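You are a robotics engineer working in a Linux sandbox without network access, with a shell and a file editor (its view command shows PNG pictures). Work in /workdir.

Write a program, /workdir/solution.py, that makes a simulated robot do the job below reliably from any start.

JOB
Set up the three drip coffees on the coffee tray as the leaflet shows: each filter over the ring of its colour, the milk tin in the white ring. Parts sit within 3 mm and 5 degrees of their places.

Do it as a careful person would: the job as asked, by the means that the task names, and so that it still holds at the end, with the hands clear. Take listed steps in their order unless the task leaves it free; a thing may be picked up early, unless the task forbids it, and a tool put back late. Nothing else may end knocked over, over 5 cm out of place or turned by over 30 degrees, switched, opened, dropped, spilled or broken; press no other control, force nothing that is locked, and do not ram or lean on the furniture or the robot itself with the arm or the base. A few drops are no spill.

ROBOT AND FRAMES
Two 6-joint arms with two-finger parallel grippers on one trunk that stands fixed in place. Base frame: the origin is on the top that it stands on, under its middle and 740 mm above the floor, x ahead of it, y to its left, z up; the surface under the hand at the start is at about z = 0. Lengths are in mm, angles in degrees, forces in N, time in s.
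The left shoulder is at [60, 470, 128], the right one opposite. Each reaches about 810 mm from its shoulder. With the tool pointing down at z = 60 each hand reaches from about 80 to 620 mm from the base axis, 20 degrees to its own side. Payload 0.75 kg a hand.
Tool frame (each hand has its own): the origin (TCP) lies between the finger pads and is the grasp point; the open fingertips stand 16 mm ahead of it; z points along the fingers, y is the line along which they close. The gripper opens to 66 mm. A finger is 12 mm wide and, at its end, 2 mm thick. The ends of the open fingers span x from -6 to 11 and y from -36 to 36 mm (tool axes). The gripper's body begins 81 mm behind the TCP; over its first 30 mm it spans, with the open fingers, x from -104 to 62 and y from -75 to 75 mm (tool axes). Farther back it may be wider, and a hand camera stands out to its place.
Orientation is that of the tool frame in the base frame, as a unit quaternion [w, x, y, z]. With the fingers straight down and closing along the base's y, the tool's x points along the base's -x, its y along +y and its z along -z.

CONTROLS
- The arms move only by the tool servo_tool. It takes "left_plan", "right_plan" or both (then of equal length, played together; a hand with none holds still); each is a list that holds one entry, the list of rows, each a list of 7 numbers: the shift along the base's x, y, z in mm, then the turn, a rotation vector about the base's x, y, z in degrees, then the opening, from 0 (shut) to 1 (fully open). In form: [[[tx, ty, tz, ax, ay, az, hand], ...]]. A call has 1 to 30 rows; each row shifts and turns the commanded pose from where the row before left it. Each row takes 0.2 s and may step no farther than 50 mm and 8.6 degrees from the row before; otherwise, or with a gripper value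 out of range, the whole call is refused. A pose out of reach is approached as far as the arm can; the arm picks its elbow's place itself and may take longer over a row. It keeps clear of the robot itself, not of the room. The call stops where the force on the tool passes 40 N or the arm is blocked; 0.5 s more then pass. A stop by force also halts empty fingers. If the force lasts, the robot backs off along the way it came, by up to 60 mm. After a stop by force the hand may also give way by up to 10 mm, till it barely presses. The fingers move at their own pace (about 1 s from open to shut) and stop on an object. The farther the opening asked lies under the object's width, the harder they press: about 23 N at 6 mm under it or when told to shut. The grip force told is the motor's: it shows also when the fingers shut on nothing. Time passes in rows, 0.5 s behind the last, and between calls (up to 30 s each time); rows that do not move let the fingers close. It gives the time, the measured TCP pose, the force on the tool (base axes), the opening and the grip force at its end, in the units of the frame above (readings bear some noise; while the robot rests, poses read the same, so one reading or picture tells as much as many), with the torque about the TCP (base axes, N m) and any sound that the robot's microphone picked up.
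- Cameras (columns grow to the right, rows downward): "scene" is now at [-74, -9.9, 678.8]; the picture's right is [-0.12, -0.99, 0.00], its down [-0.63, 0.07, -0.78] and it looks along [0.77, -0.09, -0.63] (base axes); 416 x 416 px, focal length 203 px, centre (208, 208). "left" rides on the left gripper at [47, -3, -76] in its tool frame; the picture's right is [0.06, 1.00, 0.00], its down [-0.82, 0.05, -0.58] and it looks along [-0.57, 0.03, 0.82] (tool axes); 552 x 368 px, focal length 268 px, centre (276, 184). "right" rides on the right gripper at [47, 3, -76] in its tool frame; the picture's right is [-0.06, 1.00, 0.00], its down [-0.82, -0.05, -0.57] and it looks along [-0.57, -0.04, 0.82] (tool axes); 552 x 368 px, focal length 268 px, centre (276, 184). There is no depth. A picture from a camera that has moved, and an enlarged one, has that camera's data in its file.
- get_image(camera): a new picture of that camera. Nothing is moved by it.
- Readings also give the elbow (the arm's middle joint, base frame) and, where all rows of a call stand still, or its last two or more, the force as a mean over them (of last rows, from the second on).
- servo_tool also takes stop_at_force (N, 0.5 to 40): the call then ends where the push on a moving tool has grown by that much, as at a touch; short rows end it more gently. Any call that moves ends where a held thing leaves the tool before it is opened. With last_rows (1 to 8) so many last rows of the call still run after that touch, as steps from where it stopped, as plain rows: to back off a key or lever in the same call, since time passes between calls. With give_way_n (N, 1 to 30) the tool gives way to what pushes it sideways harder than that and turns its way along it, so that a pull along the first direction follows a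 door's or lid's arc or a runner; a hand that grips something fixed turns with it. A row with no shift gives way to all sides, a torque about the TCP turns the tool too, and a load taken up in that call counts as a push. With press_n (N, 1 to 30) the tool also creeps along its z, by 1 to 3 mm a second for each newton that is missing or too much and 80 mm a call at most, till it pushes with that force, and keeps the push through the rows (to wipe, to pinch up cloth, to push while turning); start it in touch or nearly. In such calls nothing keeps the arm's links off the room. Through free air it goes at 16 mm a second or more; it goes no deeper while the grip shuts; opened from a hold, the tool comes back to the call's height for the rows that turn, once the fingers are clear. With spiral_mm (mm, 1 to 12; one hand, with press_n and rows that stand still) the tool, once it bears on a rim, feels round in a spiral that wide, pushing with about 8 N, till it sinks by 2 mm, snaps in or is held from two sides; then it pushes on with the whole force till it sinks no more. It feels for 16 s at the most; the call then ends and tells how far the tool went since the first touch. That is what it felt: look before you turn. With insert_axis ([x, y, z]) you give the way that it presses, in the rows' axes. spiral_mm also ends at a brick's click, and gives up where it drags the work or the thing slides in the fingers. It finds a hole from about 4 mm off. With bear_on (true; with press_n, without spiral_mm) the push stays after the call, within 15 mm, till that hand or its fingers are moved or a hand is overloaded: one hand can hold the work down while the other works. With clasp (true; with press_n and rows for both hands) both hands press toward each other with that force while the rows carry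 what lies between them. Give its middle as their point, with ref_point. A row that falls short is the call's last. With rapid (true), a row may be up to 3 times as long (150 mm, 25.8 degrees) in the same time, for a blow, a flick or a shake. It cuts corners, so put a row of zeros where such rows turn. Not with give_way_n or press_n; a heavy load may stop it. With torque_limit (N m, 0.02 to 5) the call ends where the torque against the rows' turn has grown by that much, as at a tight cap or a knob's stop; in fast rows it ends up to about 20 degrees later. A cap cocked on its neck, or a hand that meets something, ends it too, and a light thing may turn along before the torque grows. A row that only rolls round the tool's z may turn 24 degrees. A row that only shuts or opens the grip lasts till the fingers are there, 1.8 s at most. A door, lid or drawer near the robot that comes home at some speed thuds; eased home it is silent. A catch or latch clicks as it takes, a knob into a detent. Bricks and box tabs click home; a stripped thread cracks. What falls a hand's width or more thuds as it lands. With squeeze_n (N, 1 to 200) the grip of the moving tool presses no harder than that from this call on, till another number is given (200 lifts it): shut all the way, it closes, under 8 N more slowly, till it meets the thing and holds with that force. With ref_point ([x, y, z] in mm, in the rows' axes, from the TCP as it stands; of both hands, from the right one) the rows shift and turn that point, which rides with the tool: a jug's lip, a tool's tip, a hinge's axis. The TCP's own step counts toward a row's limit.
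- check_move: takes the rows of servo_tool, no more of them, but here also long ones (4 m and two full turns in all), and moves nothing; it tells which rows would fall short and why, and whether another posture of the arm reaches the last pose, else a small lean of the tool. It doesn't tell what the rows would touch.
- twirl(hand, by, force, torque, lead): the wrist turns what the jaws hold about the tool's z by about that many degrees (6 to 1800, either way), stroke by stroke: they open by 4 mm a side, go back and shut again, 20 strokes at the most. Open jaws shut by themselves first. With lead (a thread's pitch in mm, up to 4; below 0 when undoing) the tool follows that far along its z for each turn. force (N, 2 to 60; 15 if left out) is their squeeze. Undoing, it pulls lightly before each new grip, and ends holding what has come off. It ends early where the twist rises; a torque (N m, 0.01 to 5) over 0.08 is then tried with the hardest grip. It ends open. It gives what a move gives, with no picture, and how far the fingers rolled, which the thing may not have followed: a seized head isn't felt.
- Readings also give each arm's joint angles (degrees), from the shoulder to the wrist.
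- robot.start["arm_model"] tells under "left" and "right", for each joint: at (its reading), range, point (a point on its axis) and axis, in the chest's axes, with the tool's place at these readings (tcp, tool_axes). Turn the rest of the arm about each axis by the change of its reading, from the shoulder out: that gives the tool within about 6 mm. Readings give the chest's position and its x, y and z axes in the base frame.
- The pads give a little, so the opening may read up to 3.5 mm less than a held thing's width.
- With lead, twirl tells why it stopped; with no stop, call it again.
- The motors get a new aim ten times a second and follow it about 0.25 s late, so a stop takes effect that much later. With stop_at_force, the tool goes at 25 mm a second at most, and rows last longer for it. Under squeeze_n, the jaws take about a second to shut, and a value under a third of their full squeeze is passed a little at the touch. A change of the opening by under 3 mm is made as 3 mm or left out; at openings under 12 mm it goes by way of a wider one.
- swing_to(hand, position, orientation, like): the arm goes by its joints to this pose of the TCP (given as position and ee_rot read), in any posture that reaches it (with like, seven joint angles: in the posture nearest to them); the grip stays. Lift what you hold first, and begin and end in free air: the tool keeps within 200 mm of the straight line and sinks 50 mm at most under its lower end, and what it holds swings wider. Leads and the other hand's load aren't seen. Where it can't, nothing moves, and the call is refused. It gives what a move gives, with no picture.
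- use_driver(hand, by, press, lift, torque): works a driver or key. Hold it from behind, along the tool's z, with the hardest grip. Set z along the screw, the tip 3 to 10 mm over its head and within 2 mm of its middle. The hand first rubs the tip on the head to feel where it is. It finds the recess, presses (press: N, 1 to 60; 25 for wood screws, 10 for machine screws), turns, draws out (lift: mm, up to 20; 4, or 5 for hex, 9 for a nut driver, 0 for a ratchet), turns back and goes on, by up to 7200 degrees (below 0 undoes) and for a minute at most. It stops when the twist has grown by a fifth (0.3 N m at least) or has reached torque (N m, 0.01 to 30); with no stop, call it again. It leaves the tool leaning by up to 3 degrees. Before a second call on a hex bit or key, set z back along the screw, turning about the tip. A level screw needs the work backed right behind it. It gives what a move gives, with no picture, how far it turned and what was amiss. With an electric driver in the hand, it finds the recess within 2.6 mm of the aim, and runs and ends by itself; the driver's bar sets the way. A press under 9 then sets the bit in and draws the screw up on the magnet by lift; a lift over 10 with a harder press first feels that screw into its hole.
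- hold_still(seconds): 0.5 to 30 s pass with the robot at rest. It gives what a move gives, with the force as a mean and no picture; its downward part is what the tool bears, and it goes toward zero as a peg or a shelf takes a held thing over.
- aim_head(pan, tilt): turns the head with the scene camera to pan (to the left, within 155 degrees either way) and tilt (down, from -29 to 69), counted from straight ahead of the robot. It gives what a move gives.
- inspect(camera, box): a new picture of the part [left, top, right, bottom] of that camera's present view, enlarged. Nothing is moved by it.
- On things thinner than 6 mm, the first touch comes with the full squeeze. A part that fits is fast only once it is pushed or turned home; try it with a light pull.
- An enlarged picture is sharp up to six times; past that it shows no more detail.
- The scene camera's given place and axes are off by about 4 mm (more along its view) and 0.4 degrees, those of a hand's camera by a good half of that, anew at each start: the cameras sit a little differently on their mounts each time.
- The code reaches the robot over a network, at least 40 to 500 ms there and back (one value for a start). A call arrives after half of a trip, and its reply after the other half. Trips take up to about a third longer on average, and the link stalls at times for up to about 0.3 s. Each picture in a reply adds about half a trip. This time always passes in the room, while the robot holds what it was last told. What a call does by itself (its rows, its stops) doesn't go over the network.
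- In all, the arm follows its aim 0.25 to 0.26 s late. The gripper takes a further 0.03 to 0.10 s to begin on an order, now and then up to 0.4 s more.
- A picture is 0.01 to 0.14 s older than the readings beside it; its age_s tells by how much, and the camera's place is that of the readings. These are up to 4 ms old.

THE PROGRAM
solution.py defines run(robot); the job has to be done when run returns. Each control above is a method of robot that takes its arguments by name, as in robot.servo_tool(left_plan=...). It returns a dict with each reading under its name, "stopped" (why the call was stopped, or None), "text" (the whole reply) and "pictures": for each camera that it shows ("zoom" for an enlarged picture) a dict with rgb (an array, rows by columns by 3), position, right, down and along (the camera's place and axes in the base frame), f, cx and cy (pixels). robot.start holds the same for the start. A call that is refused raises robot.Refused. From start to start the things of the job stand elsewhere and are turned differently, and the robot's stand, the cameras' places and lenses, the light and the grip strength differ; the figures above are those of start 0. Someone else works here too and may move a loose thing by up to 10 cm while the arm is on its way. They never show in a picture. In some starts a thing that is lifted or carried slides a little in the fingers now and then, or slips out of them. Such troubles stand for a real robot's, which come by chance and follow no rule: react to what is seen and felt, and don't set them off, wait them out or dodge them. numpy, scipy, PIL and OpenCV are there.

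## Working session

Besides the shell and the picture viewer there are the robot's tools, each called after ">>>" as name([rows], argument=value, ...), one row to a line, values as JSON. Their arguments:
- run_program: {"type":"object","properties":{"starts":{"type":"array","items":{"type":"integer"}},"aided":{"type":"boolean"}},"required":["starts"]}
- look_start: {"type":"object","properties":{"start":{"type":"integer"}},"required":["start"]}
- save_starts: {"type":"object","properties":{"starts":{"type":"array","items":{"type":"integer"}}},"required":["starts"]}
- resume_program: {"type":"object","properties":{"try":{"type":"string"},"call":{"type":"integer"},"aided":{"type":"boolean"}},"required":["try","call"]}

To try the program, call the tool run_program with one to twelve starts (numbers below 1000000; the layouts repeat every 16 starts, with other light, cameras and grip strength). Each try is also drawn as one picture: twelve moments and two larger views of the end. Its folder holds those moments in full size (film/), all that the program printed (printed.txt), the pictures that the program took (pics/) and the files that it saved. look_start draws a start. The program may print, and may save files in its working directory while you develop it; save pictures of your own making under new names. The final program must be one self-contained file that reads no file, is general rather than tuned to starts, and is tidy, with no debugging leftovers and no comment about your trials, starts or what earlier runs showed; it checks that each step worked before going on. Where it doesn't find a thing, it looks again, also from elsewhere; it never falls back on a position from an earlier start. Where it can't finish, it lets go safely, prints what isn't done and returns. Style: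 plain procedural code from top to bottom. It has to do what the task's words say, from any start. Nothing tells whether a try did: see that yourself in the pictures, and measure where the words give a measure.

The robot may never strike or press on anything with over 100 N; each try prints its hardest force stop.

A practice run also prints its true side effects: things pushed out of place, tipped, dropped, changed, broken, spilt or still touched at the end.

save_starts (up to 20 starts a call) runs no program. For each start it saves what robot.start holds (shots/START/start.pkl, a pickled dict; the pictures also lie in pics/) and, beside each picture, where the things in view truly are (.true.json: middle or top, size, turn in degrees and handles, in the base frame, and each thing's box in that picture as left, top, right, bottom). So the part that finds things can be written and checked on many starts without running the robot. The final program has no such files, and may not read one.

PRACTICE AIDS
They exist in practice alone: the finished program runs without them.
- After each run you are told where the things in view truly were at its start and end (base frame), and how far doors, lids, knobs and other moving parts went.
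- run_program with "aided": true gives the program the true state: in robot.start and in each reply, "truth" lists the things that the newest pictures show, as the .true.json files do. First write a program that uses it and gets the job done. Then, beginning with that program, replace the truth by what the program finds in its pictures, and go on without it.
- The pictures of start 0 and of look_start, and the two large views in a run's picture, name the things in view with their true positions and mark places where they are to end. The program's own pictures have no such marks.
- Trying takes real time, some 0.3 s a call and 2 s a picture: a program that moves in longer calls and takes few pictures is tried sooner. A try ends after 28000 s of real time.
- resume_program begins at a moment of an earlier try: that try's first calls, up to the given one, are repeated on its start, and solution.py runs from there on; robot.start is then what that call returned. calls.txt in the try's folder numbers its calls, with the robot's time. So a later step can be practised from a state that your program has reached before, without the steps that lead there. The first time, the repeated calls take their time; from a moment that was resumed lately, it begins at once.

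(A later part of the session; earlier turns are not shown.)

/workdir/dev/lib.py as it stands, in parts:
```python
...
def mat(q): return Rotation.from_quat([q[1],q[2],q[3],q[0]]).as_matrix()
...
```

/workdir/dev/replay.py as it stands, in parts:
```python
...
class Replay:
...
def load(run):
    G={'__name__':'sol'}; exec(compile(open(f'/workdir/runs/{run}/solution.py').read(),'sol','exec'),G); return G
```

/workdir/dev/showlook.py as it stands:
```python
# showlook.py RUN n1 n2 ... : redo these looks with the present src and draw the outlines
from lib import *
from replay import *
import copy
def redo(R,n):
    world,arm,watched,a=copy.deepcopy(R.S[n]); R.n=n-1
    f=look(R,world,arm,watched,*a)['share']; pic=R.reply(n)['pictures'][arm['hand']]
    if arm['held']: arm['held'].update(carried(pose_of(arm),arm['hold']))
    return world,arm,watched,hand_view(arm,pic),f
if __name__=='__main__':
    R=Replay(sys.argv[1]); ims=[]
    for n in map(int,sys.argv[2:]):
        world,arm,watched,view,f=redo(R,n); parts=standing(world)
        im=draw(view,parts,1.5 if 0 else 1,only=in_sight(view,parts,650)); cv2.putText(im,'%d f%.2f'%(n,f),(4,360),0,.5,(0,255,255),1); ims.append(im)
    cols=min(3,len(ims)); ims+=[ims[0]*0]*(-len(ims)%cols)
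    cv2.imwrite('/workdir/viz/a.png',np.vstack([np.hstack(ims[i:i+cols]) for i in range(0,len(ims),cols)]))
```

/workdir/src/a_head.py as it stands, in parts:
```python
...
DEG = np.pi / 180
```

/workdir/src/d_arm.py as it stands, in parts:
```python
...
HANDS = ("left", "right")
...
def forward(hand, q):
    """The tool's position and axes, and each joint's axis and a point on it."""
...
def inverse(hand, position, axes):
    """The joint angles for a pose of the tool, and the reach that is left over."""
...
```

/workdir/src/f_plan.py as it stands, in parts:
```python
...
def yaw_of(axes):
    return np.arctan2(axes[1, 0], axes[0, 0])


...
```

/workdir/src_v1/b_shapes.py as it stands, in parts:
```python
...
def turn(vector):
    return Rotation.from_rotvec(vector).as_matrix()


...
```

```bash
cd /workdir && head -70 runs/017_start2/notes.txt | cut -c1-200; ls runs/017_start2
```

```text
 15 FOUND 16 least 0.59
 15 MOVE t6 lid:teal [498. 238.   8.] -> [477. -19.  22.] left lean 24 take 0 put 0 cost 14
 18    look f0.74 d[-7.  -1.5  3.3] [-2.  -0.5 -0.5]
 20    look f0.84 d[ 0.1 -0.8 -2.3] [ 0.2 -0.1 -0. ]
 22    look f0.82 d[-1.2  0.6 -1.2] [ 0.2  0.2 -0. ] lid 0.85 [ 0.2 -0.3  0.1] [-0.1 -0.1 -0. ]
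 28    ease 5 [-0.1  0.6  0.5] tilt 0.3
 31    look f0.81 d[-0.1 -0.   0.2] [ 0.1 -0.1  0. ] held 0.74 [-1.5 -0.   0.2] [-0.2 -3.2  0. ] w15.0
 34    look f0.81 d[-0.9  0.7  0.2] [-0.2 -0.2  0. ] held 0.65 [ 0.2 -0.  -0.1] [ 0.3  3.1 -0.1] w15.0
 38    ease 4 [0.2 0.1 0.1] tilt 0.3
 41    look f0.82 d[-0.  -0.2  0.2] [-0.  -0.1  0. ] lid 0.82 [ 0.5 -0.6 -0.2] [-0.4 -0.5  0. ]
 41 MOVE t70 lid:teal [478. -19.  22.] -> [ 549. -368.    8.] right lean 19 take 36 put -24 cost 9
 46    look f0.87 d[-4.6  2.3 -0.2] [-0.7 -1.5  1.9]
 48    look f0.91 d[ 0.7  0.  -1.4] [-0.2 -0.  -0. ]
 50    look f0.86 d[ 0.1 -0.5 -0.7] [ 0.1  0.  -0.1] lid 0.81 [-0.2 -0.1  0.8] [ 0.  0. -0.]
 55    ease 4 [-0.5 -0.9  0. ] tilt 0.3
 58    look f0.82 d[-0.1 -0.1  0.4] [-0. -0. -0.] held 0.73 [-1.4 -0.2  0.6] [ 0.1 -2.8 -0.1] w15.0
 62    look f0.66 d[-0.4 -0.1 -1.4] [-0.1  0.1  0.1] held 0.77 [-0.   0.   0.2] [-0.  -0.1  0. ] w15.0
 64    ease 2 [-0.7 -0.2 -0.2] tilt 0.2
 67    look f0.77 d[ 0.   0.1 -0. ] [-0.  -0.   0.1] lid 0.87 [ 0.2 -0.2  0.4] [-0.1 -0.4 -0. ]
 67 MOVE t125 lid:red [662. -21.   6.] -> [ 550. -170.   15.] right lean 68 take 0 put 24 cost 51
 69    look f0.77 d[ 0.8 -0.4  1. ] [ 0.1 -0.2 -0.1] lid 0.79 [-0.7  0.2 -0.2] [ 0.  -0.7  0. ]
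 78    ease 8 [ 0.9  1.  -3.7] tilt 0.3
 81    look f0.74 d[-0.2  0.   0. ] [ 0.  -0.1  0. ] held 0.76 [-0.6  0.   0.6] [ 0.  -0.2  0. ] w14.7
 84    look f0.75 d[-0.2  0.2 -0. ] [ 0.3  0.1 -0.1] held 0.80 [0.  0.3 0.1] [0.1 0.1 0.2] w14.7
 86    ease 2 [-0.3 -0.3 -1.6] tilt 0.5
 89    look f0.82 d[ 0.1 -0.  -0.2] [ 0. -0.  0.] lid 0.80 [0.3 0.2 0.6] [0.  0.1 0. ]
 89 MOVE t164 tin: [667. 254.   6.] -> white left lean 36 take 0 put 0 cost 6
 94    look f0.77 d[ 0.2  0.  -1.1] [ 0.1  0.1 -0. ] tin 0.87 [-0.4  0.   0.7] [-0.6  0.2  0.1]
100    ease 5 [ 0.5 -0.7  0. ] tilt 0.7
103    look f0.00 d[-0. -0.  0.] [ 0.  0. -0.] held 0.86 [-2.4  0.1  1.9] [-0.1 -0.6  0.1] w49.5
106    look f0.76 d[-0.   0.2  0.2] [-0.1 -0.   0.2] held 0.86 [-0.1  0.1 -0. ] [-0.  -0.2  0. ] w49.5
111    ease 5 [-0.1  0.9 -2. ] tilt 0.6
112    look f0.64 d[-0.2  0.3 -0.1] [-0. -0.  0.] held 0.84 [-0.8  0.   0.8] [-0. -1.  0.] w49.5
112    ease 0 [ 0.5  0.5 -2.3] tilt 0.6
115    look f0.75 d[ 0.   0.1 -0. ] [-0.  -0.1  0. ] tin 0.64 [0.2 1.7 0.3] [ 0.8 -0.9  0. ]
115 REDO off [0.7 2.1] dz 0.3 tilt 1.2  
115 MOVE t208 tin: [530.  35.  22.] -> white left lean 24 take 0 put 0 cost 2
117    look f0.71 d[ 0.  -0.   0.1] [-0. -0. -0.] tin 0.58 [-0.6 -0.7  0.4] [ 0.  -0.1 -0. ]
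117 AGAIN tin: 0.58>0.58 [0. 0. 0.] [0. 0. 0.]
122    ease 4 [ 0.2 -0.2  0.4] tilt 0.1
125    look f0.63 d[-0.1  0.2  0. ] [ 0. -0. -0.] held 0.84 [-1.1  0.2  0.8] [-0.2 -1.4  0.1] w49.5
127    look f0.71 d[ 0.  -0.1  0. ] [ 0. -0.  0.] held 0.82 [-0.  -0.2 -0. ] [ 0.2 -0.  -0.1] w49.5
132    ease 5 [-0.9  0.7 -2.3] tilt 0.2
133    look f0.57 d[ 0.  -0.1  0.1] [-0.  0.  0.] held 0.72 [-0.2  0.4  0.1] [-0.3 -0.2  0.2] w49.5
133    ease 0 [-0.5  0.8 -2.2] tilt 0.3
136    look f0.74 d[ 0.1 -0.1 -0.2] [ 0. -0.  0.] tin 0.71 [-2.4  0.1  0.6] [-0.7  2.4 -0. ]
136 REDO off [-2.8  0.8] dz 0.6 tilt 2.5  
136 MOVE t233 tin: [527.  34.  22.] -> white left lean 24 take 0 put 0 cost 2
138    look f0.71 d[-0.1 -0.  -0.2] [-0. -0.  0.] tin 0.64 [1.  0.6 0.9] [ 0.1  0.2 -0. ]
145    ease 6 [ 1.2 -0.4 -2.7] tilt 0.2
148    look f0.61 d[-0.2  0.1  0.1] [0. 0. 0.] held 0.39 [-16.3   0.8  10.8] [ -1.1 -22.6   0.2] w49.2
148 ASIDE
151    look f0.72 d[-0.3 -0.3 -0.4] [ 0.   0.1 -0. ] held 0.89 [-1.6 -0.4 12.8] [ 0.7 -8.2  0.1] w48.9
153    look f0.72 d[ 0.6 -0.3 -0. ] [-0.  0. -0.] held 0.88 [-0.  -0.1 -0.8] [ 0.2 -0.1  0.1] w48.9
155    ease 2 [-0.4 -0.3  0.1] tilt 0.3
158    look f0.71 d[ 0.1 -0.   0. ] [ 0.  0. -0.] tin 0.64 [-2.7  2.1 -0.9] [-0.9 -1.1 -0. ]
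158 TROUBLE it has shifted too far in the fingers
158 RESURVEY
178 MOVE t275 tin: [439. 227.   8.] -> white left lean 24 take 24 put 0 cost 5
180    look f0.78 d[-0.3 -0.3 -0.4] [-0.   0.1  0. ] tin 0.71 [-0.7  0.6  0.3] [-0.1 -0.2  0. ]
185    ease 4 [-0.5 -0.5  0.5] tilt 0.6
188    look f0.60 d[ 0.1 -0.1  0.3] [-0. -0. -0.] held 0.81 [0.  0.1 0.3] [-0.1 -0.1  0.1] w49.2
191    look f0.74 d[-0.1  0.3  0.2] [-0. -0.  0.] held 0.86 [-0.   0.2  0.1] [-0.2 -0.   0.1] w49.2
200    ease 9 [ 0.7  0.2 -2. ] tilt 0.9
201    look f0.64 d[0.2 0.1 0.2] [-0. -0.  0.] held 0.78 [-0.1  0.4  0.2] [-0.4 -0.1  0.2] w49.2
202    ease 1 [ 1.2  1.  -2.3] tilt 1.1
205    look f0.71 d[-0.2  0.  -0.3] [ 0.  -0.  -0.1] tin 0.54 [-1.7  1.4  1. ] [ 1.6  0.4 -0. ]
205 AGAIN tin: 0.54>0.66 [-2.2 -0.   0.9] [-0.3  2.1 -0. ]
205 REDO off [-2.8  2.4] dz 1.9 tilt 2.8  is off its place
205 MOVE t319 tin: [527.  36.  22.] -> white left lean 28 take 36 put 0 cost 4
calls.txt
film
film.png
log.pkl
notes.txt
pics
printed.txt
solution.py
```

```bash
cd /workdir/dev && export OMP_NUM_THREADS=1 && python3 showlook.py 017_start2 112 115 136 138 148 205 && python3 - <<'E'
import pickle
L,S,H=pickle.load(open('/workdir/runs/017_start2/log.pkl','rb'))
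for n in (94,103,106,112,115,117,133,136,138,148,151,158,205,207):
    r=L[n][2]
    print(n,[(t['centre'],t['tilt']) for t in r.get('truth',[]) if 'tin' in t['name'].split() or 'tray' in t['name']])
E
```

```text
94 [([482.0, -20.0, 21.0], 0)]
103 [([482.0, -20.0, 21.0], 0)]
106 [([482.0, -20.0, 21.0], 0)]
112 [([482.0, -20.0, 21.0], 0)]
115 [([482.0, -20.0, 21.0], 0)]
117 [([482.0, -20.0, 21.0], 0)]
133 [([482.0, -20.0, 21.0], 0)]
136 [([482.0, -20.0, 21.0], 0)]
138 [([482.0, -20.0, 21.0], 0)]
148 [([482.0, -20.0, 21.0], 0)]
151 [([482.0, -20.0, 21.0], 0)]
158 [([482.0, -20.0, 21.0], 0)]
205 [([482.0, -20.0, 21.0], 0)]
207 [([482.0, -20.0, 21.0], 0)]
```

View /workdir/viz/a.png

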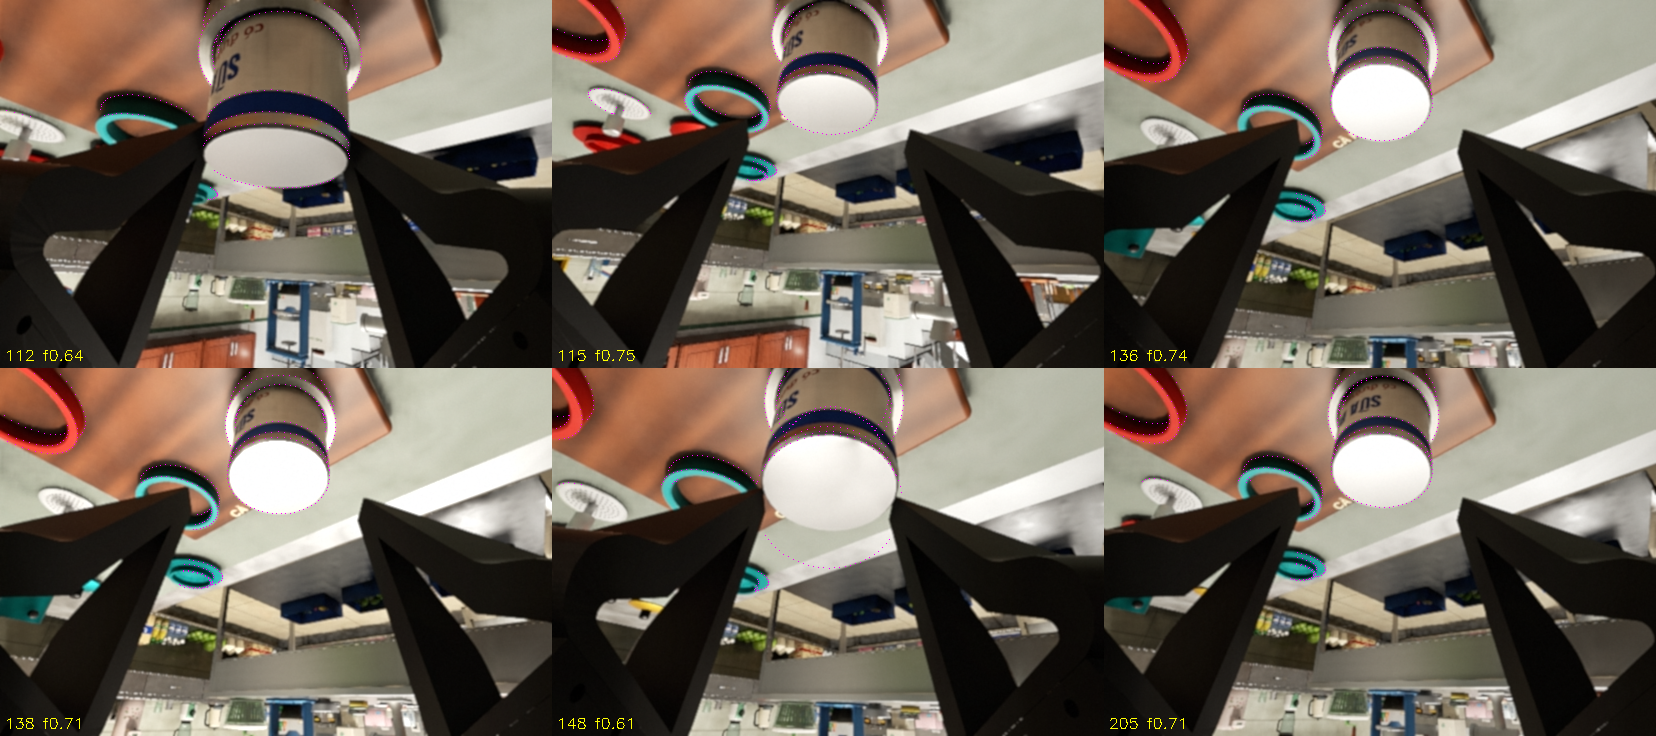

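```bash
cd /workdir/dev && export OMP_NUM_THREADS=1 && cat > t43.py <<'E'
# t43.py RUN from to : readings per call
from lib import *
import pickle
run,a,b=sys.argv[1],int(sys.argv[2]),int(sys.argv[3])
L,S,H=pickle.load(open(f'/workdir/runs/{run}/log.pkl','rb'))
np.set_printoptions(precision=1)
last=None
for n in range(a,b+1):
    name,kw,r=L[n]
    if name!='servo_tool': print(n,name); continue
    h='left' if 'left_plan' in kw else 'right'
    rows=np.array(kw[h+'_plan'][0]); p=np.array(r[h+'_position']); q=np.array(r[h+'_joint angles'])[[0,1,3,4,5,6]]
    print(n,len(rows),'cmd',rows.sum(0)[:6],'| moved',None if last is None else p-last[0],None if last is None else np.round(q-last[1],2).tolist(),'F',np.array(r[h+'_ft_force']),'z',p[2])
    last=p,q
E
sed -n '/^278 MOVE/,/^352 TROUBLE/p' ../runs/017_start2/notes.txt | cut -c1-200; python3 t43.py 017_start2 291 343
```

```text
278 MOVE t418 glass: [359. 252.   8.] -> gold left lean 8 take 0 put 0 cost 0
282    look f0.63 d[ 0.1 -0.  -0.1] [ 0.  0. -0.] glass 0.61 [ 0.4 -0.1  0.2] [ 0.  -0.1 -0. ]
287    ease 4 [-0.1 -0.3  0.9] tilt 0.1
290    look f0.68 d[ 0.1 -0.   0. ] [ 0. -0. -0.] held 0.57 [-0.7 -0.5 -0.1] [ 0.5 -0.2 -0. ] w56.4
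293    look f0.70 d[ 0.  -0.1 -0.2] [-0.  0.  0.] held 0.65 [-0.1  0.3 -0.2] [-0.2 -0.7  0. ] w56.1
317 EASE FAILED 24 [ 1.2 -1.   2.2] tilt 0.8
320    look f0.70 d[-0.1  0.1 -0.2] [0. 0. 0.] held 0.60 [ 0.   0.  -0.2] [-0.  0. -0.] w56.1
331 EASE FAILED 11 [ 0.4 -0.9 16.2] tilt 0.3
334    look f0.70 d[ 0. -0. -0.] [-0. -0. -0.] held 0.60 [ 0.  -0.1  0.1] [ 0.  0. -0.] w56.1
342 EASE FAILED 8 [ 0.2  0.8 14.7] tilt 0.5
343 ASIDE
346    look f0.76 d[-0.1 -0.1  0.1] [ 0.  -0.  -0.1] held 0.58 [-0.  -0.   0.2] [-0.  -0.1 -0. ] w56.1
349    ease 3 [ 1.1  0.9 -0.3] tilt 0.3
352    look f0.68 d[ 0.  -0.   0.1] [0. 0. 0.] glass 0.61 [ 0.   0.1 -0.1] [-0.  -0.1 -0.1]
352 TROUBLE it doesn't go into its seat
291 29 cmd [  60.4 -220.2   59.8    1.     0.5  -13.4] | moved None None F [-1.1  1.2 -0.1] z 168.5
292 8 cmd [  2.4   3.7 -29.9  -0.8  -0.7   0.3] | moved [ -0.6   0.8 -42.7] [0.0, -7.5, 22.8, 0.0, -15.2, 0.1] F [ 5.7 -7.3  0.7] z 125.8
293 get_image
294 1 cmd [ 0.3 -0.4 -2.6  0.3  0.1 -0.2] | moved [ 0.6  0.2 -2.1] [0.0, -0.1, 0.6, -0.1, -0.5, -0.2] F [ 5.6 -6.3  0.2] z 123.7
295 1 cmd [-0.1 -0.1 -2.5 -0.   0.1  0.4] | moved [-1.5  0.4 -3.9] [0.0, -0.2, 1.2, 0.2, -0.7, 0.1] F [ 4.9 -7.6 -0.5] z 119.8
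296 1 cmd [ 0.3  0.1 -4.   0.1 -0.2 -0.4] | moved [ 0.7 -0.1 -0.3] [0.0, 0.0, 0.1, -0.1, -0.2, -0.1] F [ 4.5 -5.7  0.1] z 119.5
297 1 cmd [ 0.2 -0.2 -1.6 -0.   0.   0.4] | moved [ 0.8  0.3 -1.7] [0.0, -0.1, 0.4, -0.2, -0.5, 0.0] F [ 5.4 -6.   0.3] z 117.8
298 1 cmd [-0.6  0.3  1.7 -0.   0.2  0.1] | moved [-0.9 -0.3 -0.1] [0.0, 0.0, 0.0, 0.2, 0.1, 0.3] F [ 3.5 -3.7 -0.3] z 117.7
299 1 cmd [ 0.5 -0.6 -3.7 -0.  -0.2 -0.5] | moved [ 1.2 -0.1 -0.3] [0.0, 0.0, 0.1, -0.2, -0.3, -0.3] F [ 1.6 -2.7 -0.6] z 117.4
300 1 cmd [-0.7  0.5  2.9 -0.   0.2  0.4] | moved [-1.2  1.4  0.2] [-0.1, 0.0, -0.1, 0.0, 0.5, 0.1] F [-1.   0.8 -2. ] z 117.6
301 1 cmd [ 0.2 -0.7  0.1 -0.1 -0.1 -0.4] | moved [ 0.4 -2.1 -0.5] [0.0, 0.0, 0.3, 0.3, -0.7, 0.0] F [ 4.8 -6.4  0.4] z 117.1
302 1 cmd [-0.7  1.1 -0.3  0.3  0.2 -0. ] | moved [-0.6  1.1  0.2] [0.0, 0.0, -0.1, 0.0, 0.4, 0.0] F [ 2.9 -3.1 -0.4] z 117.3
303 1 cmd [ 0.8 -0.7 -3.6 -0.1 -0.1 -0. ] | moved [ 0.6 -1.  -0.8] [0.0, -0.1, 0.3, 0.0, -0.5, 0.0] F [ 4.6 -5.2  1. ] z 116.5
304 1 cmd [-0.3  0.5  2.8  0.1 -0.  -0. ] | moved [-0.8  0.9 -0.1] [0.0, 0.0, -0.1, 0.0, 0.3, -0.3] F [ 1.5 -2.8 -1.5] z 116.4
305 1 cmd [ 0.7 -0.5 -3.9 -0.2 -0.1  0.5] | moved [ 1.4 -0.1  0.4] [0.0, 0.0, 0.1, -0.3, -0.2, 0.3] F [ 1.6 -1.2  0. ] z 116.8
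306 1 cmd [-0.7  0.3  4.9  0.1  0.1 -0.4] | moved [-1.2  1.6  0.7] [0.0, 0.1, -0.3, 0.0, 0.8, 0.0] F [-2.9  2.4 -2.2] z 117.5
307 1 cmd [ 0.2 -0.7  0.3 -0.3 -0.1 -0. ] | moved [ 0.2 -0.1  0.5] [0.0, 0.0, -0.1, 0.0, 0.0, -0.2] F [-2.4  2.9 -2. ] z 118.0
308 1 cmd [-0.3 -0.2  0.2 -0.1  0.2  0.5] | moved [ 0.6 -2.7 -0.1] [0.0, -0.1, 0.1, 0.4, -0.9, 0.3] F [ 1.6 -2.1 -0.7] z 117.9
309 1 cmd [-0.8  1.2 -0.5  0.4  0.1 -0.4] | moved [-1.6  1.8 -0.1] [0.0, 0.0, 0.0, 0.0, 0.7, -0.3] F [ 1.4 -1.  -1.4] z 117.8
310 1 cmd [ 1.  -0.7 -3.6 -0.2 -0.2  0.5] | moved [ 1.  -1.5 -2.4] [0.0, -0.1, 0.6, 0.0, -1.0, 0.1] F [ 5.3 -4.9  0.1] z 115.4
311 1 cmd [-0.5  1.1  0.7  0.3  0.1  0. ] | moved [-0.4  1.6 -3. ] [0.0, 0.0, 0.6, -0.1, -0.1, 0.2] F [ 2.7 -2.5 -1.2] z 112.4
312 1 cmd [ 0.9 -0.9 -5.3 -0.1 -0.2 -0.5] | moved [ 1.2 -0.9  0.3] [0.0, 0.0, 0.1, -0.2, -0.5, -0.1] F [ 3.5 -4.8  0. ] z 112.7
313 1 cmd [-0.2 -0.1 -1.2 -0.1  0.   0.4] | moved [-0.3  0.2 -2.1] [0.0, -0.1, 0.5, 0.0, -0.3, 0.0] F [ 3.1 -5.1 -0.7] z 110.6
314 1 cmd [ 0.1 -0.3 -2.2 -0.1  0.   0. ] | moved [ 0.2 -0.3 -0.4] [0.0, 0.0, 0.1, 0.0, -0.2, 0.0] F [ 3.8 -3.1 -0.2] z 110.2
315 1 cmd [ 0.  -0.1 -0.7 -0.1 -0.   0. ] | moved [-0.2  0.  -2.2] [0.0, 0.0, 0.4, 0.0, -0.5, 0.0] F [ 3.2 -3.7 -0.5] z 108.0
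316 1 cmd [-0.1  0.1 -1.5  0.   0.  -0. ] | moved [ 0.2 -0.1 -0.5] [0.0, 0.0, 0.2, 0.0, -0.2, 0.0] F [ 4.4 -5.3  0.2] z 107.5
317 1 cmd [ 0.1 -0.2  0.4 -0.   0.  -0. ] | moved [ 0.1  0.  -0.2] [0.0, 0.0, 0.0, 0.0, 0.0, 0.0] F [ 4.3 -4.9 -0.3] z 107.3
318 6 cmd [ 3.   1.  10.6  0.7  0.5 -0.1] | moved [-0.8  0.5 16.5] [0.0, 0.5, -4.2, 0.3, 4.0, -0.3] F [-6.   6.3 -2.7] z 123.8
319 6 cmd [-2.7 -2.   6.3 -0.   0.3 -0.1] | moved [0.4 0.  2.1] [0.0, 1.4, -3.0, 0.0, 2.5, 0.1] F [-1.4  2.  -1.8] z 125.9
320 get_image
321 1 cmd [-0.1  0.1 -5.8  0.4  0.2  0.2] | moved [ 0.8 -1.1 -2.6] [0.0, -0.1, 0.7, 0.0, -1.0, 0.5] F [ 2.6 -4.   0.2] z 123.3
322 1 cmd [-0.1  0.2 -3.3  0.2  0.  -0.6] | moved [-0.1 -0.2 -0.9] [0.0, 0.0, 0.1, 0.0, -0.1, -0.5] F [-0.6  0.7 -1.1] z 122.4
323 1 cmd [ 0.6 -0.5 -0.6 -0.1 -0.1  0.4] | moved [ 1.1  0.5 -1.8] [0.0, 0.0, 0.4, -0.3, -0.4, 0.3] F [-0.7  0.5 -0.5] z 120.6
324 1 cmd [-0.5  0.2  7.3 -0.7 -0.5 -0.5] | moved [-1.3 -0.2 -1.2] [0.0, 0.0, 0.2, 0.3, -0.1, -0.1] F [ 3.5 -3.9 -0.3] z 119.4
325 1 cmd [ 0.3 -0.3 -1.1  0.  -0.1 -0. ] | moved [ 0.7 -0.5 -1.8] [0.0, 0.0, 0.5, 0.0, -0.6, -0.2] F [ 3.  -4.1 -0.5] z 117.6
326 1 cmd [-0.2  0.4  1.5 -0.2 -0.   0.4] | moved [ 0.1 -0.1  0.1] [0.0, -0.1, 0.0, 0.0, 0.0, 0.0] F [ 3.3 -3.8 -1.2] z 117.7
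327 1 cmd [ 0.1 -0.   1.6 -0.1 -0.1  0. ] | moved [ 0.  -0.1 -0.5] [0.0, 0.0, 0.1, 0.0, -0.2, 0.0] F [ 3.2 -4.2 -1. ] z 117.2
328 1 cmd [-0.8  1.2 -0.1  0.2  0.2  0. ] | moved [-0.6  0.7  0.4] [0.0, -0.4, 0.8, 0.0, -0.3, 0.0] F [ 6.9 -7.4  0.8] z 117.6
329 1 cmd [ 0.4 -0.3 -3.7 -0.  -0.1  0. ] | moved [ 0.3 -0.6  1.8] [0.0, 0.0, -0.3, 0.0, 0.0, 0.0] F [ 4.2 -5.3  0.6] z 119.4
330 1 cmd [-0.   0.2  3.2 -0.  -0.1  0. ] | moved [-0.9  1.3  0.4] [0.0, 0.0, -0.3, 0.0, 0.7, 0.0] F [ 0.4  0.5 -2.1] z 119.8
331 1 cmd [ 0.8 -0.7 -0.8 -0.2 -0.2  0. ] | moved [ 0.5 -0.6  1.6] [0.0, 0.0, -0.3, 0.0, 0.0, 0.2] F [-2.9  4.6 -2.6] z 121.4
332 4 cmd [ 3.1  0.9 -4.5  0.9  1.  -0.1] | moved [0.9 0.2 2.3] [-0.1, 0.7, -1.6, -0.1, 1.3, -0.2] F [-6.1  6.8 -3.4] z 123.7
333 6 cmd [-3.2 -1.3  6.4 -0.5 -0.3 -0.1] | moved [-0.8  0.9  0.7] [0.0, 0.0, -0.2, 0.0, 0.4, -0.1] F [-3.1  4.5 -2.9] z 124.4
334 get_image
335 1 cmd [-0.4  0.  -6.5  0.4  0.4  0.3] | moved [ 0.4 -0.3 -3.4] [0.0, -0.1, 0.8, 0.0, -0.7, 0.3] F [-1.7  2.9 -1.7] z 121.0
336 1 cmd [-0.1 -0.2 -3.7  0.   0.1 -0.5] | moved [-0.9 -0.6  0. ] [0.0, 0.0, 0.0, 0.3, 0.0, -0.1] F [-4.1  4.4 -2.6] z 121.0
337 1 cmd [ 0.4 -0.2 -0.3  0.  -0.1  0. ] | moved [ 0.1 -0.2 -0.6] [0.0, 0.1, -0.1, 0.0, 0.1, -0.1] F [-4.   5.6 -3.2] z 120.4
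338 1 cmd [ 0.1  0.2  9.  -0.7 -0.6  0.5] | moved [ 1.  -0.7 -1.2] [0.0, -0.1, 0.4, -0.1, -0.7, 0.0] F [ 5.6 -6.   0. ] z 119.2
339 1 cmd [-0.1  0.3  0.8 -0.  -0.1 -0.4] | moved [-0.3  0.4  0. ] [0.0, 0.1, -0.1, 0.0, 0.2, 0.0] F [ 2.4 -1.5 -1.8] z 119.2
340 1 cmd [ 0.2 -0.1 -1.1 -0.   0.   0.4] | moved [0.  0.  0.2] [0.0, -0.1, 0.0, 0.0, 0.0, 0.0] F [ 1.9 -2.  -1.2] z 119.4
341 1 cmd [ 0.1  0.1  0.6 -0.  -0.   0. ] | moved [ 0.5 -0.6  0.2] [0.0, 0.0, 0.1, 0.0, -0.3, 0.3] F [ 4.5 -5.2  1.4] z 119.6
342 1 cmd [-0.   0.3  1.9 -0.  -0.1 -0.5] | moved [-0.6  1.8  0.4] [0.0, 0.0, -0.1, -0.2, 0.5, -0.1] F [-0.8  1.4 -2.2] z 120.0
343 4 cmd [0.5 2.  5.9 0.  0.2 0.2] | moved [-0.4  0.1  4.3] [0.0, 0.0, -0.9, 0.1, 0.9, 0.0] F [ 2.9 -2.7 -2.7] z 124.3
```

```bash
cd /workdir/dev && export OMP_NUM_THREADS=1 && cat > t44.py <<'E'
# t44.py RUN from to : commanded joints minus read joints
from lib import *
import pickle
def history(run):
    L,S,H=pickle.load(open(f'/workdir/runs/{run}/log.pkl','rb')); cmd={}; out={}
    for n,(name,kw,r) in enumerate(L):
        if name=='swing_to': cmd[kw['hand']]=(np.array(kw['position']),mat(kw['orientation'])); 
        if name=='servo_tool':
            for h in HANDS:
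                if h+'_plan' in kw and h in cmd:
                    for row in kw[h+'_plan'][0]: cmd[h]=(cmd[h][0]+row[:3],turn(np.array(row[3:6])*DEG)@cmd[h][1])
                    read=(np.array(r[h+'_position']),mat(r[h+'_ee_rot'])); q=inverse(h,*read)[0]
                    p,R,ax,pts=forward(h,q); F=np.array(r[h+'_ft_force']); T=np.array(r[h+'_torque'])
                    tau=np.cross(ax,p-pts)@F/1000+ax@T
                    out[n]=(h,len(kw[h+'_plan'][0]),q,inverse(h,*cmd[h])[0],tau,read,cmd[h],inverse(h,*read)[1])
    return out
if __name__=='__main__':
    run,a,b=sys.argv[1],int(sys.argv[2]),int(sys.argv[3]); o=history(run); last=None
    for n in range(a,b+1):
        if n not in o: continue
        h,rows,q,c,tau,read,cmd,reach=o[n]
        print(n,rows,'q',(q/DEG).round(1)[1:3],'dq',None if last is None else ((q-last)/DEG).round(2),'cmd-q',((c-q)/DEG).round(2),'tau',tau.round(2)[:5],'reach %.0f'%reach); last=q
E
python3 t44.py 017_start2 291 343
```

```text
291 29 q [52.9 16.5] dq None cmd-q [-0.25 -3.46  4.89 -0.07 -2.98  0.26] tau [0.01 0.03 0.22 0.03 0.36] reach 1
292 8 q [46.  38.2] dq [ -0.01  -6.91  21.62  -0.01 -14.56  -0.17] cmd-q [ 0.17 -3.23  1.83 -0.06 -1.4   0.23] tau [-0.25 -0.35 -1.71 -0.06 -1.78] reach 17
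294 1 q [45.9 38.7] dq [ 0.01 -0.07  0.55  0.14 -0.53  0.26] cmd-q [ 0.11 -2.75  1.03 -0.06 -0.75  0.18] tau [ 0.11 -0.09 -1.44  0.03 -1.61] reach 17
295 1 q [45.5 40.2] dq [-0.02 -0.41  1.49 -0.19 -0.92 -0.21] cmd-q [ 0.14 -2.38  0.08  0.08 -0.28 -0.06] tau [-0.73  0.24 -1.39 -0.25 -1.75] reach 19
296 1 q [45.6 40. ] dq [-0.    0.11 -0.15  0.15 -0.03  0.15] cmd-q [ 0.13 -2.7   1.36  0.05 -1.26  0.2 ] tau [-0.12 -0.1  -1.29 -0.08 -1.43] reach 19
297 1 q [45.6 40.4] dq [ 0.03 -0.01  0.35  0.14 -0.4   0.13] cmd-q [ 0.1  -2.63  1.22 -0.07 -1.13 -0.37] tau [ 0.11 -0.21 -1.48  0.   -1.56] reach 20
298 1 q [45.5 40.5] dq [-0.04 -0.06  0.12 -0.13 -0.   -0.41] cmd-q [ 0.16 -2.58  0.78 -0.06 -0.69 -0.02] tau [ 0.09  0.11 -0.82  0.08 -1.02] reach 20
299 1 q [45.4 40.8] dq [ 0.04 -0.1   0.28  0.13 -0.49  0.29] cmd-q [ 0.1  -2.5   1.28 -0.12 -1.09  0.14] tau [-0.28  0.31 -0.36 -0.1  -0.6 ] reach 20
300 1 q [45.4 40.7] dq [-0.01 -0.01 -0.06  0.02  0.58 -0.15] cmd-q [ 0.13 -2.55  0.87 -0.27 -1.03 -0.09] tau [-0.18  1.13  0.83 -0.08  0.25] reach 20
301 1 q [45.5 40.8] dq [-0.01  0.03  0.08 -0.27 -0.61 -0.03] cmd-q [ 0.13 -2.58  0.8  -0.08 -0.61  0.36] tau [-0.27 -0.23 -1.47 -0.08 -1.51] reach 20
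302 1 q [45.5 40.7] dq [ 0.04  0.01 -0.09 -0.05  0.43  0.05] cmd-q [ 0.09 -2.59  0.9   0.04 -0.7   0.36] tau [ 0.09  0.16 -0.65  0.04 -0.86] reach 20
303 1 q [45.4 41. ] dq [-0.03 -0.06  0.29  0.05 -0.59 -0.05] cmd-q [ 0.14 -2.52  1.3  -0.01 -1.    0.45] tau [ 0.06 -0.59 -1.5   0.06 -1.34] reach 20
304 1 q [45.3 41.2] dq [ 0.   -0.12  0.23 -0.01  0.15  0.36] cmd-q [ 0.12 -2.43  0.59  0.09 -0.57  0.14] tau [-0.37  0.76 -0.15 -0.12 -0.66] reach 21
305 1 q [45.5 40.7] dq [-0.01  0.24 -0.5   0.33  0.16 -0.36] cmd-q [ 0.14 -2.72  1.97 -0.17 -1.73 -0.04] tau [ 0.19  0.03 -0.29  0.08 -0.33] reach 20
306 1 q [45.4 40.8] dq [ 0.04 -0.13  0.07 -0.1   0.52  0.05] cmd-q [ 0.09 -2.49  0.75 -0.15 -1.06  0.36] tau [-0.39  1.25  1.31 -0.14  0.72] reach 20
307 1 q [45.5 40.5] dq [ 0.01  0.08 -0.25 -0.01  0.16  0.28] cmd-q [ 0.09 -2.63  1.08 -0.27 -1.49  0.13] tau [0.11 1.2  1.32 0.03 0.81] reach 20
308 1 q [45.4 40.8] dq [-0.04 -0.07  0.2  -0.26 -0.89 -0.31] cmd-q [ 0.14 -2.52  0.75 -0.13 -0.48 -0.04] tau [-0.16  0.33 -0.29 -0.01 -0.56] reach 20
309 1 q [45.3 40.9] dq [ 0.01 -0.11  0.17 -0.05  0.55  0.27] cmd-q [ 0.11 -2.45  0.71  0.03 -0.72  0.13] tau [ 0.26  0.72  0.08  0.09 -0.37] reach 20
310 1 q [45.2 41.5] dq [-0.02 -0.05  0.6  -0.   -1.05 -0.14] cmd-q [ 0.13 -2.45  0.93  0.12 -0.72 -0.23] tau [ 0.48 -0.14 -1.32  0.22 -1.41] reach 21
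311 1 q [45.4 41.8] dq [ 0.03  0.12  0.31  0.12  0.13 -0.13] cmd-q [ 0.09 -2.6   0.51  0.12 -0.42 -0.11] tau [ 0.2   0.6  -0.32  0.06 -0.73] reach 21
312 1 q [45.2 42.1] dq [-0.05 -0.13  0.22  0.24 -0.61  0.09] cmd-q [ 0.16 -2.41  1.22 -0.13 -0.99  0.24] tau [-0.22 -0.02 -1.02 -0.03 -1.11] reach 22
313 1 q [45.2 42.5] dq [ 0.01 -0.03  0.44 -0.05 -0.31 -0.  ] cmd-q [ 0.13 -2.44  1.12 -0.09 -0.97 -0.19] tau [-0.56  0.36 -0.82 -0.19 -1.1 ] reach 22
314 1 q [45.1 42.7] dq [ 0.02 -0.07  0.21 -0.06 -0.3   0.01] cmd-q [ 0.11 -2.39  1.36 -0.07 -1.16 -0.22] tau [ 0.51  0.09 -0.77  0.2  -0.89] reach 23
315 1 q [45.1 43.3] dq [-0.02 -0.07  0.55  0.   -0.48 -0.03] cmd-q [ 0.14 -2.35  1.01 -0.12 -0.9  -0.19] tau [-0.01  0.22 -0.74  0.06 -0.94] reach 24
316 1 q [45.1 43.2] dq [ 0.01  0.07 -0.03 -0.   -0.04  0.01] cmd-q [ 0.12 -2.45  1.38 -0.11 -1.15 -0.2 ] tau [-0.07 -0.2  -1.31  0.02 -1.31] reach 23
317 1 q [45.2 43.2] dq [ 0.01  0.02 -0.   -0.   -0.02  0.01] cmd-q [ 0.12 -2.44  1.26 -0.13 -1.06 -0.2 ] tau [ 0.02  0.07 -1.11  0.03 -1.25] reach 23
318 6 q [45.7 39.1] dq [ 0.08  0.51 -4.14 -0.32  3.99  0.29] cmd-q [ 0.34 -1.14 -0.05  0.15 -0.59  0.02] tau [-0.24  1.56  2.32 -0.08  1.75] reach 18
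319 6 q [47.  36.1] dq [ 0.02  1.34 -2.94  0.03  2.38 -0.08] cmd-q [ 0.06 -2.04  0.85 -0.07 -1.21 -0.07] tau [ 0.13  1.03  0.95 -0.    0.51] reach 14
321 1 q [46.9 37. ] dq [ 0.   -0.16  0.82 -0.04 -1.07 -0.49] cmd-q [ 0.02 -1.62  0.62  0.04 -0.55  0.15] tau [-0.41 -0.11 -0.83 -0.09 -0.92] reach 15
322 1 q [47.1 36.7] dq [-0.03  0.22 -0.25  0.03  0.18  0.44] cmd-q [ 0.06 -1.93  1.66  0.02 -1.31  0.29] tau [0.02 0.61 0.48 0.03 0.18] reach 15
323 1 q [46.9 37.4] dq [ 0.04 -0.17  0.68  0.21 -0.67 -0.22] cmd-q [-0.   -1.65  0.91 -0.11 -0.81  0.07] tau [-0.14  0.26  0.26 -0.05  0.14] reach 16
324 1 q [47.  37.4] dq [-0.06  0.11 -0.01 -0.15  0.2   0.09] cmd-q [ 0.08 -2.82  1.52 -0.11 -1.41  0.48] tau [ 0.11  0.07 -0.85  0.07 -1.1 ] reach 16
325 1 q [46.9 37.9] dq [ 0.03 -0.1   0.56 -0.02 -0.71  0.16] cmd-q [ 0.03 -2.65  1.06 -0.   -0.9   0.31] tau [-0.17  0.25 -0.7  -0.02 -0.99] reach 16
326 1 q [47.  37.8] dq [ 0.    0.06 -0.14 -0.    0.07  0.  ] cmd-q [ 0.04 -3.    1.46 -0.02 -1.08 -0.11] tau [ 0.08  0.6  -0.52  0.03 -1.02] reach 16
327 1 q [46.8 38.3] dq [ 0.01 -0.21  0.49 -0.06 -0.44  0.  ] cmd-q [ 0.02 -2.91  0.88  0.04 -0.61 -0.16] tau [-0.18  0.49 -0.62 -0.06 -1.06] reach 17
328 1 q [46.4 38.9] dq [-0.   -0.36  0.6   0.   -0.24 -0.01] cmd-q [ 0.03 -2.76  0.67  0.05 -0.28 -0.18] tau [ 0.27 -0.52 -1.97  0.08 -1.98] reach 18
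329 1 q [46.4 38.6] dq [-0.01 -0.04 -0.26 -0.01  0.04 -0.01] cmd-q [ 0.05 -2.78  1.75  0.08 -1.16 -0.21] tau [-0.15 -0.38 -1.33 -0.04 -1.33] reach 17
330 1 q [46.5 38.3] dq [ 0.01  0.11 -0.32  0.01  0.72 -0.03] cmd-q [ 0.03 -2.9   1.5   0.13 -1.35 -0.22] tau [0.39 1.25 0.73 0.1  0.11] reach 17
331 1 q [46.3 38.3] dq [-0.02 -0.14 -0.03  0.06 -0.2  -0.23] cmd-q [ 0.05 -2.71  1.61  0.09 -1.52 -0.03] tau [0.44 1.5  1.71 0.12 1.09] reach 17
332 4 q [47.1 36.5] dq [ 0.05  0.73 -1.83  0.1   1.4   0.19] cmd-q [ 0.37 -1.22  0.06 -0.22 -0.44  0.25] tau [-0.14  1.99  2.57 -0.04  1.87] reach 15
333 6 q [47.1 36.2] dq [ 0.01  0.06 -0.27 -0.05  0.57  0.13] cmd-q [ 0.03 -2.22  0.88 -0.19 -1.18 -0.07] tau [0.38 1.68 1.8  0.11 1.13] reach 14
335 1 q [47.  37.2] dq [ 0.03 -0.18  0.99 -0.05 -0.96 -0.26] cmd-q [-0.01 -1.7   0.46 -0.17 -0.58 -0.11] tau [0.31 0.99 1.08 0.08 0.67] reach 15
336 1 q [47.1 36.8] dq [-0.04  0.18 -0.35 -0.2   0.32  0.11] cmd-q [ 0.04 -1.96  1.68 -0.06 -1.66  0.25] tau [-0.11  1.51  1.8  -0.01  1.21] reach 15
337 1 q [47.2 36.8] dq [-0.    0.07 -0.01 -0.   -0.05  0.1 ] cmd-q [ 0.02 -1.96  1.62  0.05 -1.67  0.14] tau [0.39 1.92 2.18 0.17 1.44] reach 15
338 1 q [47.1 37.2] dq [ 0.02 -0.09  0.42  0.05 -0.69 -0.1 ] cmd-q [ 0.01 -2.78  1.25  0.09 -1.03 -0.21] tau [ 0.19 -0.03 -1.34  0.12 -1.58] reach 16
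339 1 q [47.1 37.2] dq [-0.01  0.02 -0.04  0.05  0.18  0.09] cmd-q [ 0.03 -3.04  1.59  0.05 -1.39  0.12] tau [ 0.47  0.99  0.08  0.23 -0.53] reach 15
340 1 q [47.1 37.1] dq [ 0.    0.01 -0.05  0.    0.05  0.  ] cmd-q [ 0.02 -3.01  1.77  0.1  -1.61 -0.34] tau [ 0.12  0.7  -0.05  0.06 -0.49] reach 15
341 1 q [47.  37.3] dq [ 0.03 -0.11  0.18 -0.1  -0.38 -0.34] cmd-q [-0.01 -2.93  1.53  0.22 -1.18 -0.05] tau [-0.03 -0.82 -1.56  0.02 -1.35] reach 16
342 1 q [47.1 37.2] dq [-0.02  0.02 -0.14  0.26  0.63  0.11] cmd-q [ 0.03 -3.16  1.71 -0.04 -1.77  0.4 ] tau [0.2  1.25 0.93 0.04 0.33] reach 15
343 4 q [47.  36.4] dq [ 0.01 -0.02 -0.79 -0.1   0.76  0.03] cmd-q [ 0.23 -3.02  1.13 -0.08 -1.1   0.36] tau [ 0.28  1.58  0.25  0.09 -0.69] reach 15
```

```bash
cd /workdir/dev && export OMP_NUM_THREADS=1 && cat > t45.py <<'E'
from t44 import *
import re
rows=[]
for run in sys.argv[1:]:
    o=history(run); lines=open(f'/workdir/runs/{run}/notes.txt').read().split('\n'); k=0
    for l in lines:
        if ' MOVE ' in l: k=0; kind=l.split()[3].split(':')[0]; lean=int(l.split('lean')[1].split()[0]); ring='[' not in l.split('->')[1]
        m=re.match(r' *(\d+) +(ease|EASE FAILED) (\d+) \[(.*)\]',l)
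        if m:
            n,c=int(m[1]),int(m[3]); k+=1
            if n in o and c: rows.append((o[n][7],k,c,m[2][0]=='E',kind,lean,ring,np.array(m[4].split(),float)))
for name,sel in (('take',lambda r:r[1]==1),('put1',lambda r:r[1]==2 and r[6] and r[4]!='disc'),('put2',lambda r:r[1]==3 and r[6])):
    for lo,hi in ((0,15),(15,25),(25,35),(35,50),(50,80),(80,400)):
        s=[r for r in rows if sel(r) and lo<=r[0]<hi]
        if s: print(name,lo,hi,len(s),'nudges',[r[2] for r in s][:30],'failed',sum(r[3] for r in s),'xy rms %.2f'%np.sqrt(np.mean([r[7][:2]@r[7][:2] for r in s])),'z %.1f min %.1f'%(np.mean([r[7][2] for r in s]),np.min([r[7][2] for r in s])))
E
python3 t45.py 017_start2 017_start6 017_start8 017_start13
```

```text
take 0 15 5 nudges [8, 5, 6, 6, 4] failed 0 xy rms 0.84 z -1.4 min -3.7
take 15 25 5 nudges [4, 6, 4, 6, 4] failed 0 xy rms 0.93 z -0.7 min -2.7
take 25 35 7 nudges [4, 5, 4, 4, 6, 5, 4] failed 0 xy rms 0.77 z -0.1 min -1.8
take 35 50 3 nudges [4, 4, 4] failed 0 xy rms 1.17 z -1.7 min -3.5
take 50 80 5 nudges [4, 7, 4, 4, 5] failed 0 xy rms 0.74 z -0.2 min -2.5
take 80 400 44 nudges [5, 4, 4, 4, 5, 5, 5, 5, 5, 4, 5, 5, 4, 5, 5, 4, 4, 4, 4, 5, 4, 4, 4, 5, 4, 5, 5, 4, 4, 5] failed 0 xy rms 0.78 z 0.0 min -2.1
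put1 0 15 2 nudges [4, 1] failed 0 xy rms 0.54 z 0.0 min -0.6
put1 15 25 12 nudges [5, 9, 6, 5, 24, 10, 7, 3, 6, 5, 6, 5] failed 4 xy rms 1.10 z 1.1 min -2.3
put1 25 35 12 nudges [4, 5, 5, 5, 7, 4, 4, 4, 7, 3, 5, 8] failed 0 xy rms 0.76 z -1.1 min -3.2
put1 35 50 7 nudges [7, 12, 4, 7, 3, 5, 5] failed 0 xy rms 0.72 z -0.3 min -2.5
put1 50 80 11 nudges [5, 4, 3, 8, 5, 5, 5, 4, 3, 4, 6] failed 0 xy rms 0.65 z -0.3 min -2.0
put1 80 400 5 nudges [2, 3, 5, 4, 4] failed 0 xy rms 0.58 z -0.5 min -2.2
put2 15 25 6 nudges [1, 11, 21, 13, 5, 1] failed 1 xy rms 0.91 z 2.4 min -2.3
put2 25 35 2 nudges [7, 1] failed 1 xy rms 0.71 z 4.2 min 1.0
put2 35 50 2 nudges [21, 1] failed 0 xy rms 0.46 z -1.0 min -1.5
```

```bash
cd /workdir/dev && export OMP_NUM_THREADS=1 && grep -E "MOVE" ../runs/017_start13/notes.txt | cut -c1-150; grep -E "MOVE" ../runs/014_start13/notes.txt | cut -c1-150; cat > t46.py <<'E'
from lib import *
from replay import *
R=Replay('017_start13'); print([k for k in R.S if isinstance(k,str)])
w=R.S['r309']
for p in w['parts']: print(p['kind'],p['colour'],p['p'].round(1),(np.arccos(p['R'][2,2])/DEG).round(1),p['R'][:2,2].round(2),p.get('ring'),p.get('costs'))
print(w['tray']['p'],w['mat']['p'],yaw_of(w['mat']['R'])/DEG)
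for t in R.L[0][2].get('truth',[]): print(t['name'],t['centre'],t['tilt'])
E
python3 t46.py
```

```text
 15 MOVE t6 chamber:red [400.  92.   8.] -> [485. -67.  22.] left lean 36 take -84 put 9 cost 18
 38 MOVE t79 chamber:red [484. -65.  22.] -> [ 593. -255.    8.] right lean 14 take 0 put 1 cost 4
 62 MOVE t131 lid:teal [419. 201.   8.] -> [485. -67.  22.] left lean 32 take -12 put 0 cost 13
 81 MOVE t174 lid:teal [486. -68.  22.] -> [ 556. -417.    8.] right lean 8 take 0 put 0 cost 5
103 MOVE t218 tin: [333. 242.   9.] -> white left lean 36 take 12 put 0 cost 5
127 MOVE t266 glass: [ 393. -485.    4.] -> teal right lean 14 take 0 put 0 cost 1
151 MOVE t285 glass: [ 365. -550.   -0.] -> teal right lean 14 take 0 put 0 cost 1
174 MOVE t349 glass: [610. 285.   8.] -> gold left lean 19 take 0 put 0 cost 1
203 MOVE t397 glass: [ 414. -368.    8.] -> red right lean 0 take 0 put 0 cost 0
226 MOVE t438 plate:red [ 504. -324.    8.] -> red right lean 0 take 0 put 0 cost 0
249 MOVE t474 chamber:red [ 592. -255.    8.] -> [ 503. -326.    8.] right lean 8 take 0 put 4 cost 0
266 MOVE t506 plate:teal [ 678. -205.   -0.] -> teal right lean 44 take 0 put 0 cost 8
288 MOVE t540 lid:red [672. 111.   6.] -> [630. 249.  10.] left lean 56 take 0 put -24 cost 20
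 15 MOVE t6 plate:gold [670. -36.   5.] -> [ 593. -255.   15.] right lean 68 take -12 put 24 cost 54
 39 MOVE t82 chamber:red [400.  92.   8.] -> [485. -67.  22.] left lean 36 take -84 put 9 cost 18
 68 MOVE t146 chamber:red [484. -67.  22.] -> [ 556. -417.    8.] right lean 14 take 0 put 1 cost 4
 92 MOVE t196 lid:teal [419. 201.   8.] -> [485. -67.  22.] left lean 32 take -12 put 0 cost 18
113 MOVE t244 lid:teal [485. -67.  22.] -> [ 449. -254.    8.] right lean 8 take 0 put -36 cost 10
138 MOVE t295 tin: [333. 242.  10.] -> white left lean 36 take 12 put 0 cost 5
165 MOVE t353 glass: [ 393. -485.    4.] -> teal right lean 14 take 0 put 0 cost 1
186 MOVE t397 glass: [610. 285.   8.] -> gold left lean 19 take 0 put 0 cost 1
207 MOVE t441 glass: [ 414. -368.    8.] -> red right lean 0 take 0 put 0 cost 0
229 MOVE t486 plate:teal [ 673. -203.    4.] -> teal right lean 44 take 0 put 0 cost 8
248 MOVE t521 plate:gold [ 596. -249.    8.] -> gold right lean 14 take 0 put 0 cost 1
272 MOVE t563 plate:red [ 504. -324.    8.] -> red right lean 0 take 0 put 0 cost 0
289 MOVE t596 chamber:teal [ 493. -468.    8.] -> teal right lean 19 take -48 put 15 cost 4
306 MOVE t631 chamber:gold [ 373. -244.    8.] -> gold right lean 19 take -36 put 13 cost 2
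329 MOVE t673 chamber:red [ 558. -416.    8.] -> red right lean 8 take 0 put 0 cost 0
349 MOVE t711 disc: [ 505. -226.    8.] -> teal right lean 28 take 12 put 0 cost 6
374 MOVE t758 disc: [561. 181.   8.] -> gold left lean 28 take 0 put 0 cost 6
401 MOVE t812 disc: [ 612. -350.    8.] -> red right lean 8 take 0 put 0 cost 0
427 MOVE t851 disc: [ 606. -352.    8.] -> red right lean 8 take 0 put 0 cost 0
446 MOVE t917 lid:teal [ 451. -252.    8.] -> teal right lean 24 take 0 put 0 cost 2
464 MOVE t951 lid:gold [ 650. -440.    8.] -> gold right lean 24 take 0 put 0 cost 2
484 MOVE t991 lid:red [672. 111.   5.] -> red left lean 52 take 0 put 0 cost 15
['r132', 'r309']
disc None [ 504.6 -226.2    8. ] 0.0 [-0.  0.] None {'teal': np.float64(4.481645886102317), 'gold': np.float64(6.4027259137725165), 'red': np.float64(3.77162857035587), 'weighed': True}
disc None [ 611.5 -349.6    8. ] 0.0 [-0.  0.] None {'teal': np.float64(4.211537901299447), 'gold': np.float64(4.211537901299447), 'red': np.float64(0.1597648699298353), 'weighed': True}
chamber red [ 502.6 -327.1    8. ] 0.0 [0. 0.] None {'red': np.float64(0.19393921045721327), 'weighed': True}
chamber gold [ 373.4 -244.     8.1] 0.0 [ 0. -0.] None {'gold': np.float64(2.291382622820868), 'weighed': True}
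disc None [561.5 181.    8. ] 0.0 [-0.  0.] None {'teal': inf, 'gold': np.float64(6.280910653695747), 'red': np.float64(22.46701127926109), 'weighed': True}
chamber teal [ 493.3 -467.7    7.7] 21.5 [ 0.   -0.37] None {'teal': np.float64(3.438182872766137), 'weighed': True}
plate red [ 433.  -119.7   95.5] 0.0 [0. 0.] red {}
plate teal [ 537.3 -119.6   96.2] 0.0 [0. 0.] teal {}
plate gold [670.2 -35.6   5.1] 17.5 [ 0.3 -0. ] None {'gold': inf, 'weighed': True}
lid teal [ 556.1 -416.5    8. ] 0.0 [0. 0.] None {'teal': np.float64(1.7115379012994327), 'weighed': True}
tin None [536.5 -15.2  22.2] 0.0 [0. 0.] white {}
lid gold [ 649.6 -439.9    8. ] 0.1 [-0.  0.] None {'gold': np.float64(1.7115379012994327), 'weighed': True}
lid red [628.7 248.4   8. ] 0.0 [0. 0.] None {'red': np.float64(11.396831145184384), 'weighed': True}
glass None [ 432.7 -119.1   22. ] 0.0 [0. 0.] red {}
glass None [433.3 -14.1  22. ] 0.0 [0. 0.] gold {}
glass None [ 536.5 -119.9   22.7] 0.1 [-0.  0.] teal {}
[484.88 -67.1   22.09] [484.67 -67.41   8.  ] -0.13341889928266354
coffee tray [482.0, -70.0, 21.0] 0
small drip glass [390.0, -495.0, 44.0] 11
red drip plate [502.0, -327.0, 17.0] 0
red filter chamber [397.0, 89.0, 39.0] 0
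coffee press disc [502.0, -229.0, 24.0] 0
red filter lid [672.0, 108.0, 20.0] 16
small drip glass [412.0, -371.0, 48.0] 0
gold drip plate [668.0, -38.0, 15.0] 18
gold filter chamber [371.0, -247.0, 39.0] 0
coffee press disc [609.0, -352.0, 24.0] 0
gold filter lid [647.0, -442.0, 23.0] 0
small drip glass [606.0, 282.0, 48.0] 0
teal drip plate [671.0, -205.0, 14.0] 16
teal filter chamber [491.0, -482.0, 37.0] 22
coffee press disc [558.0, 178.0, 24.0] 0
teal filter lid [415.0, 198.0, 23.0] 0
```

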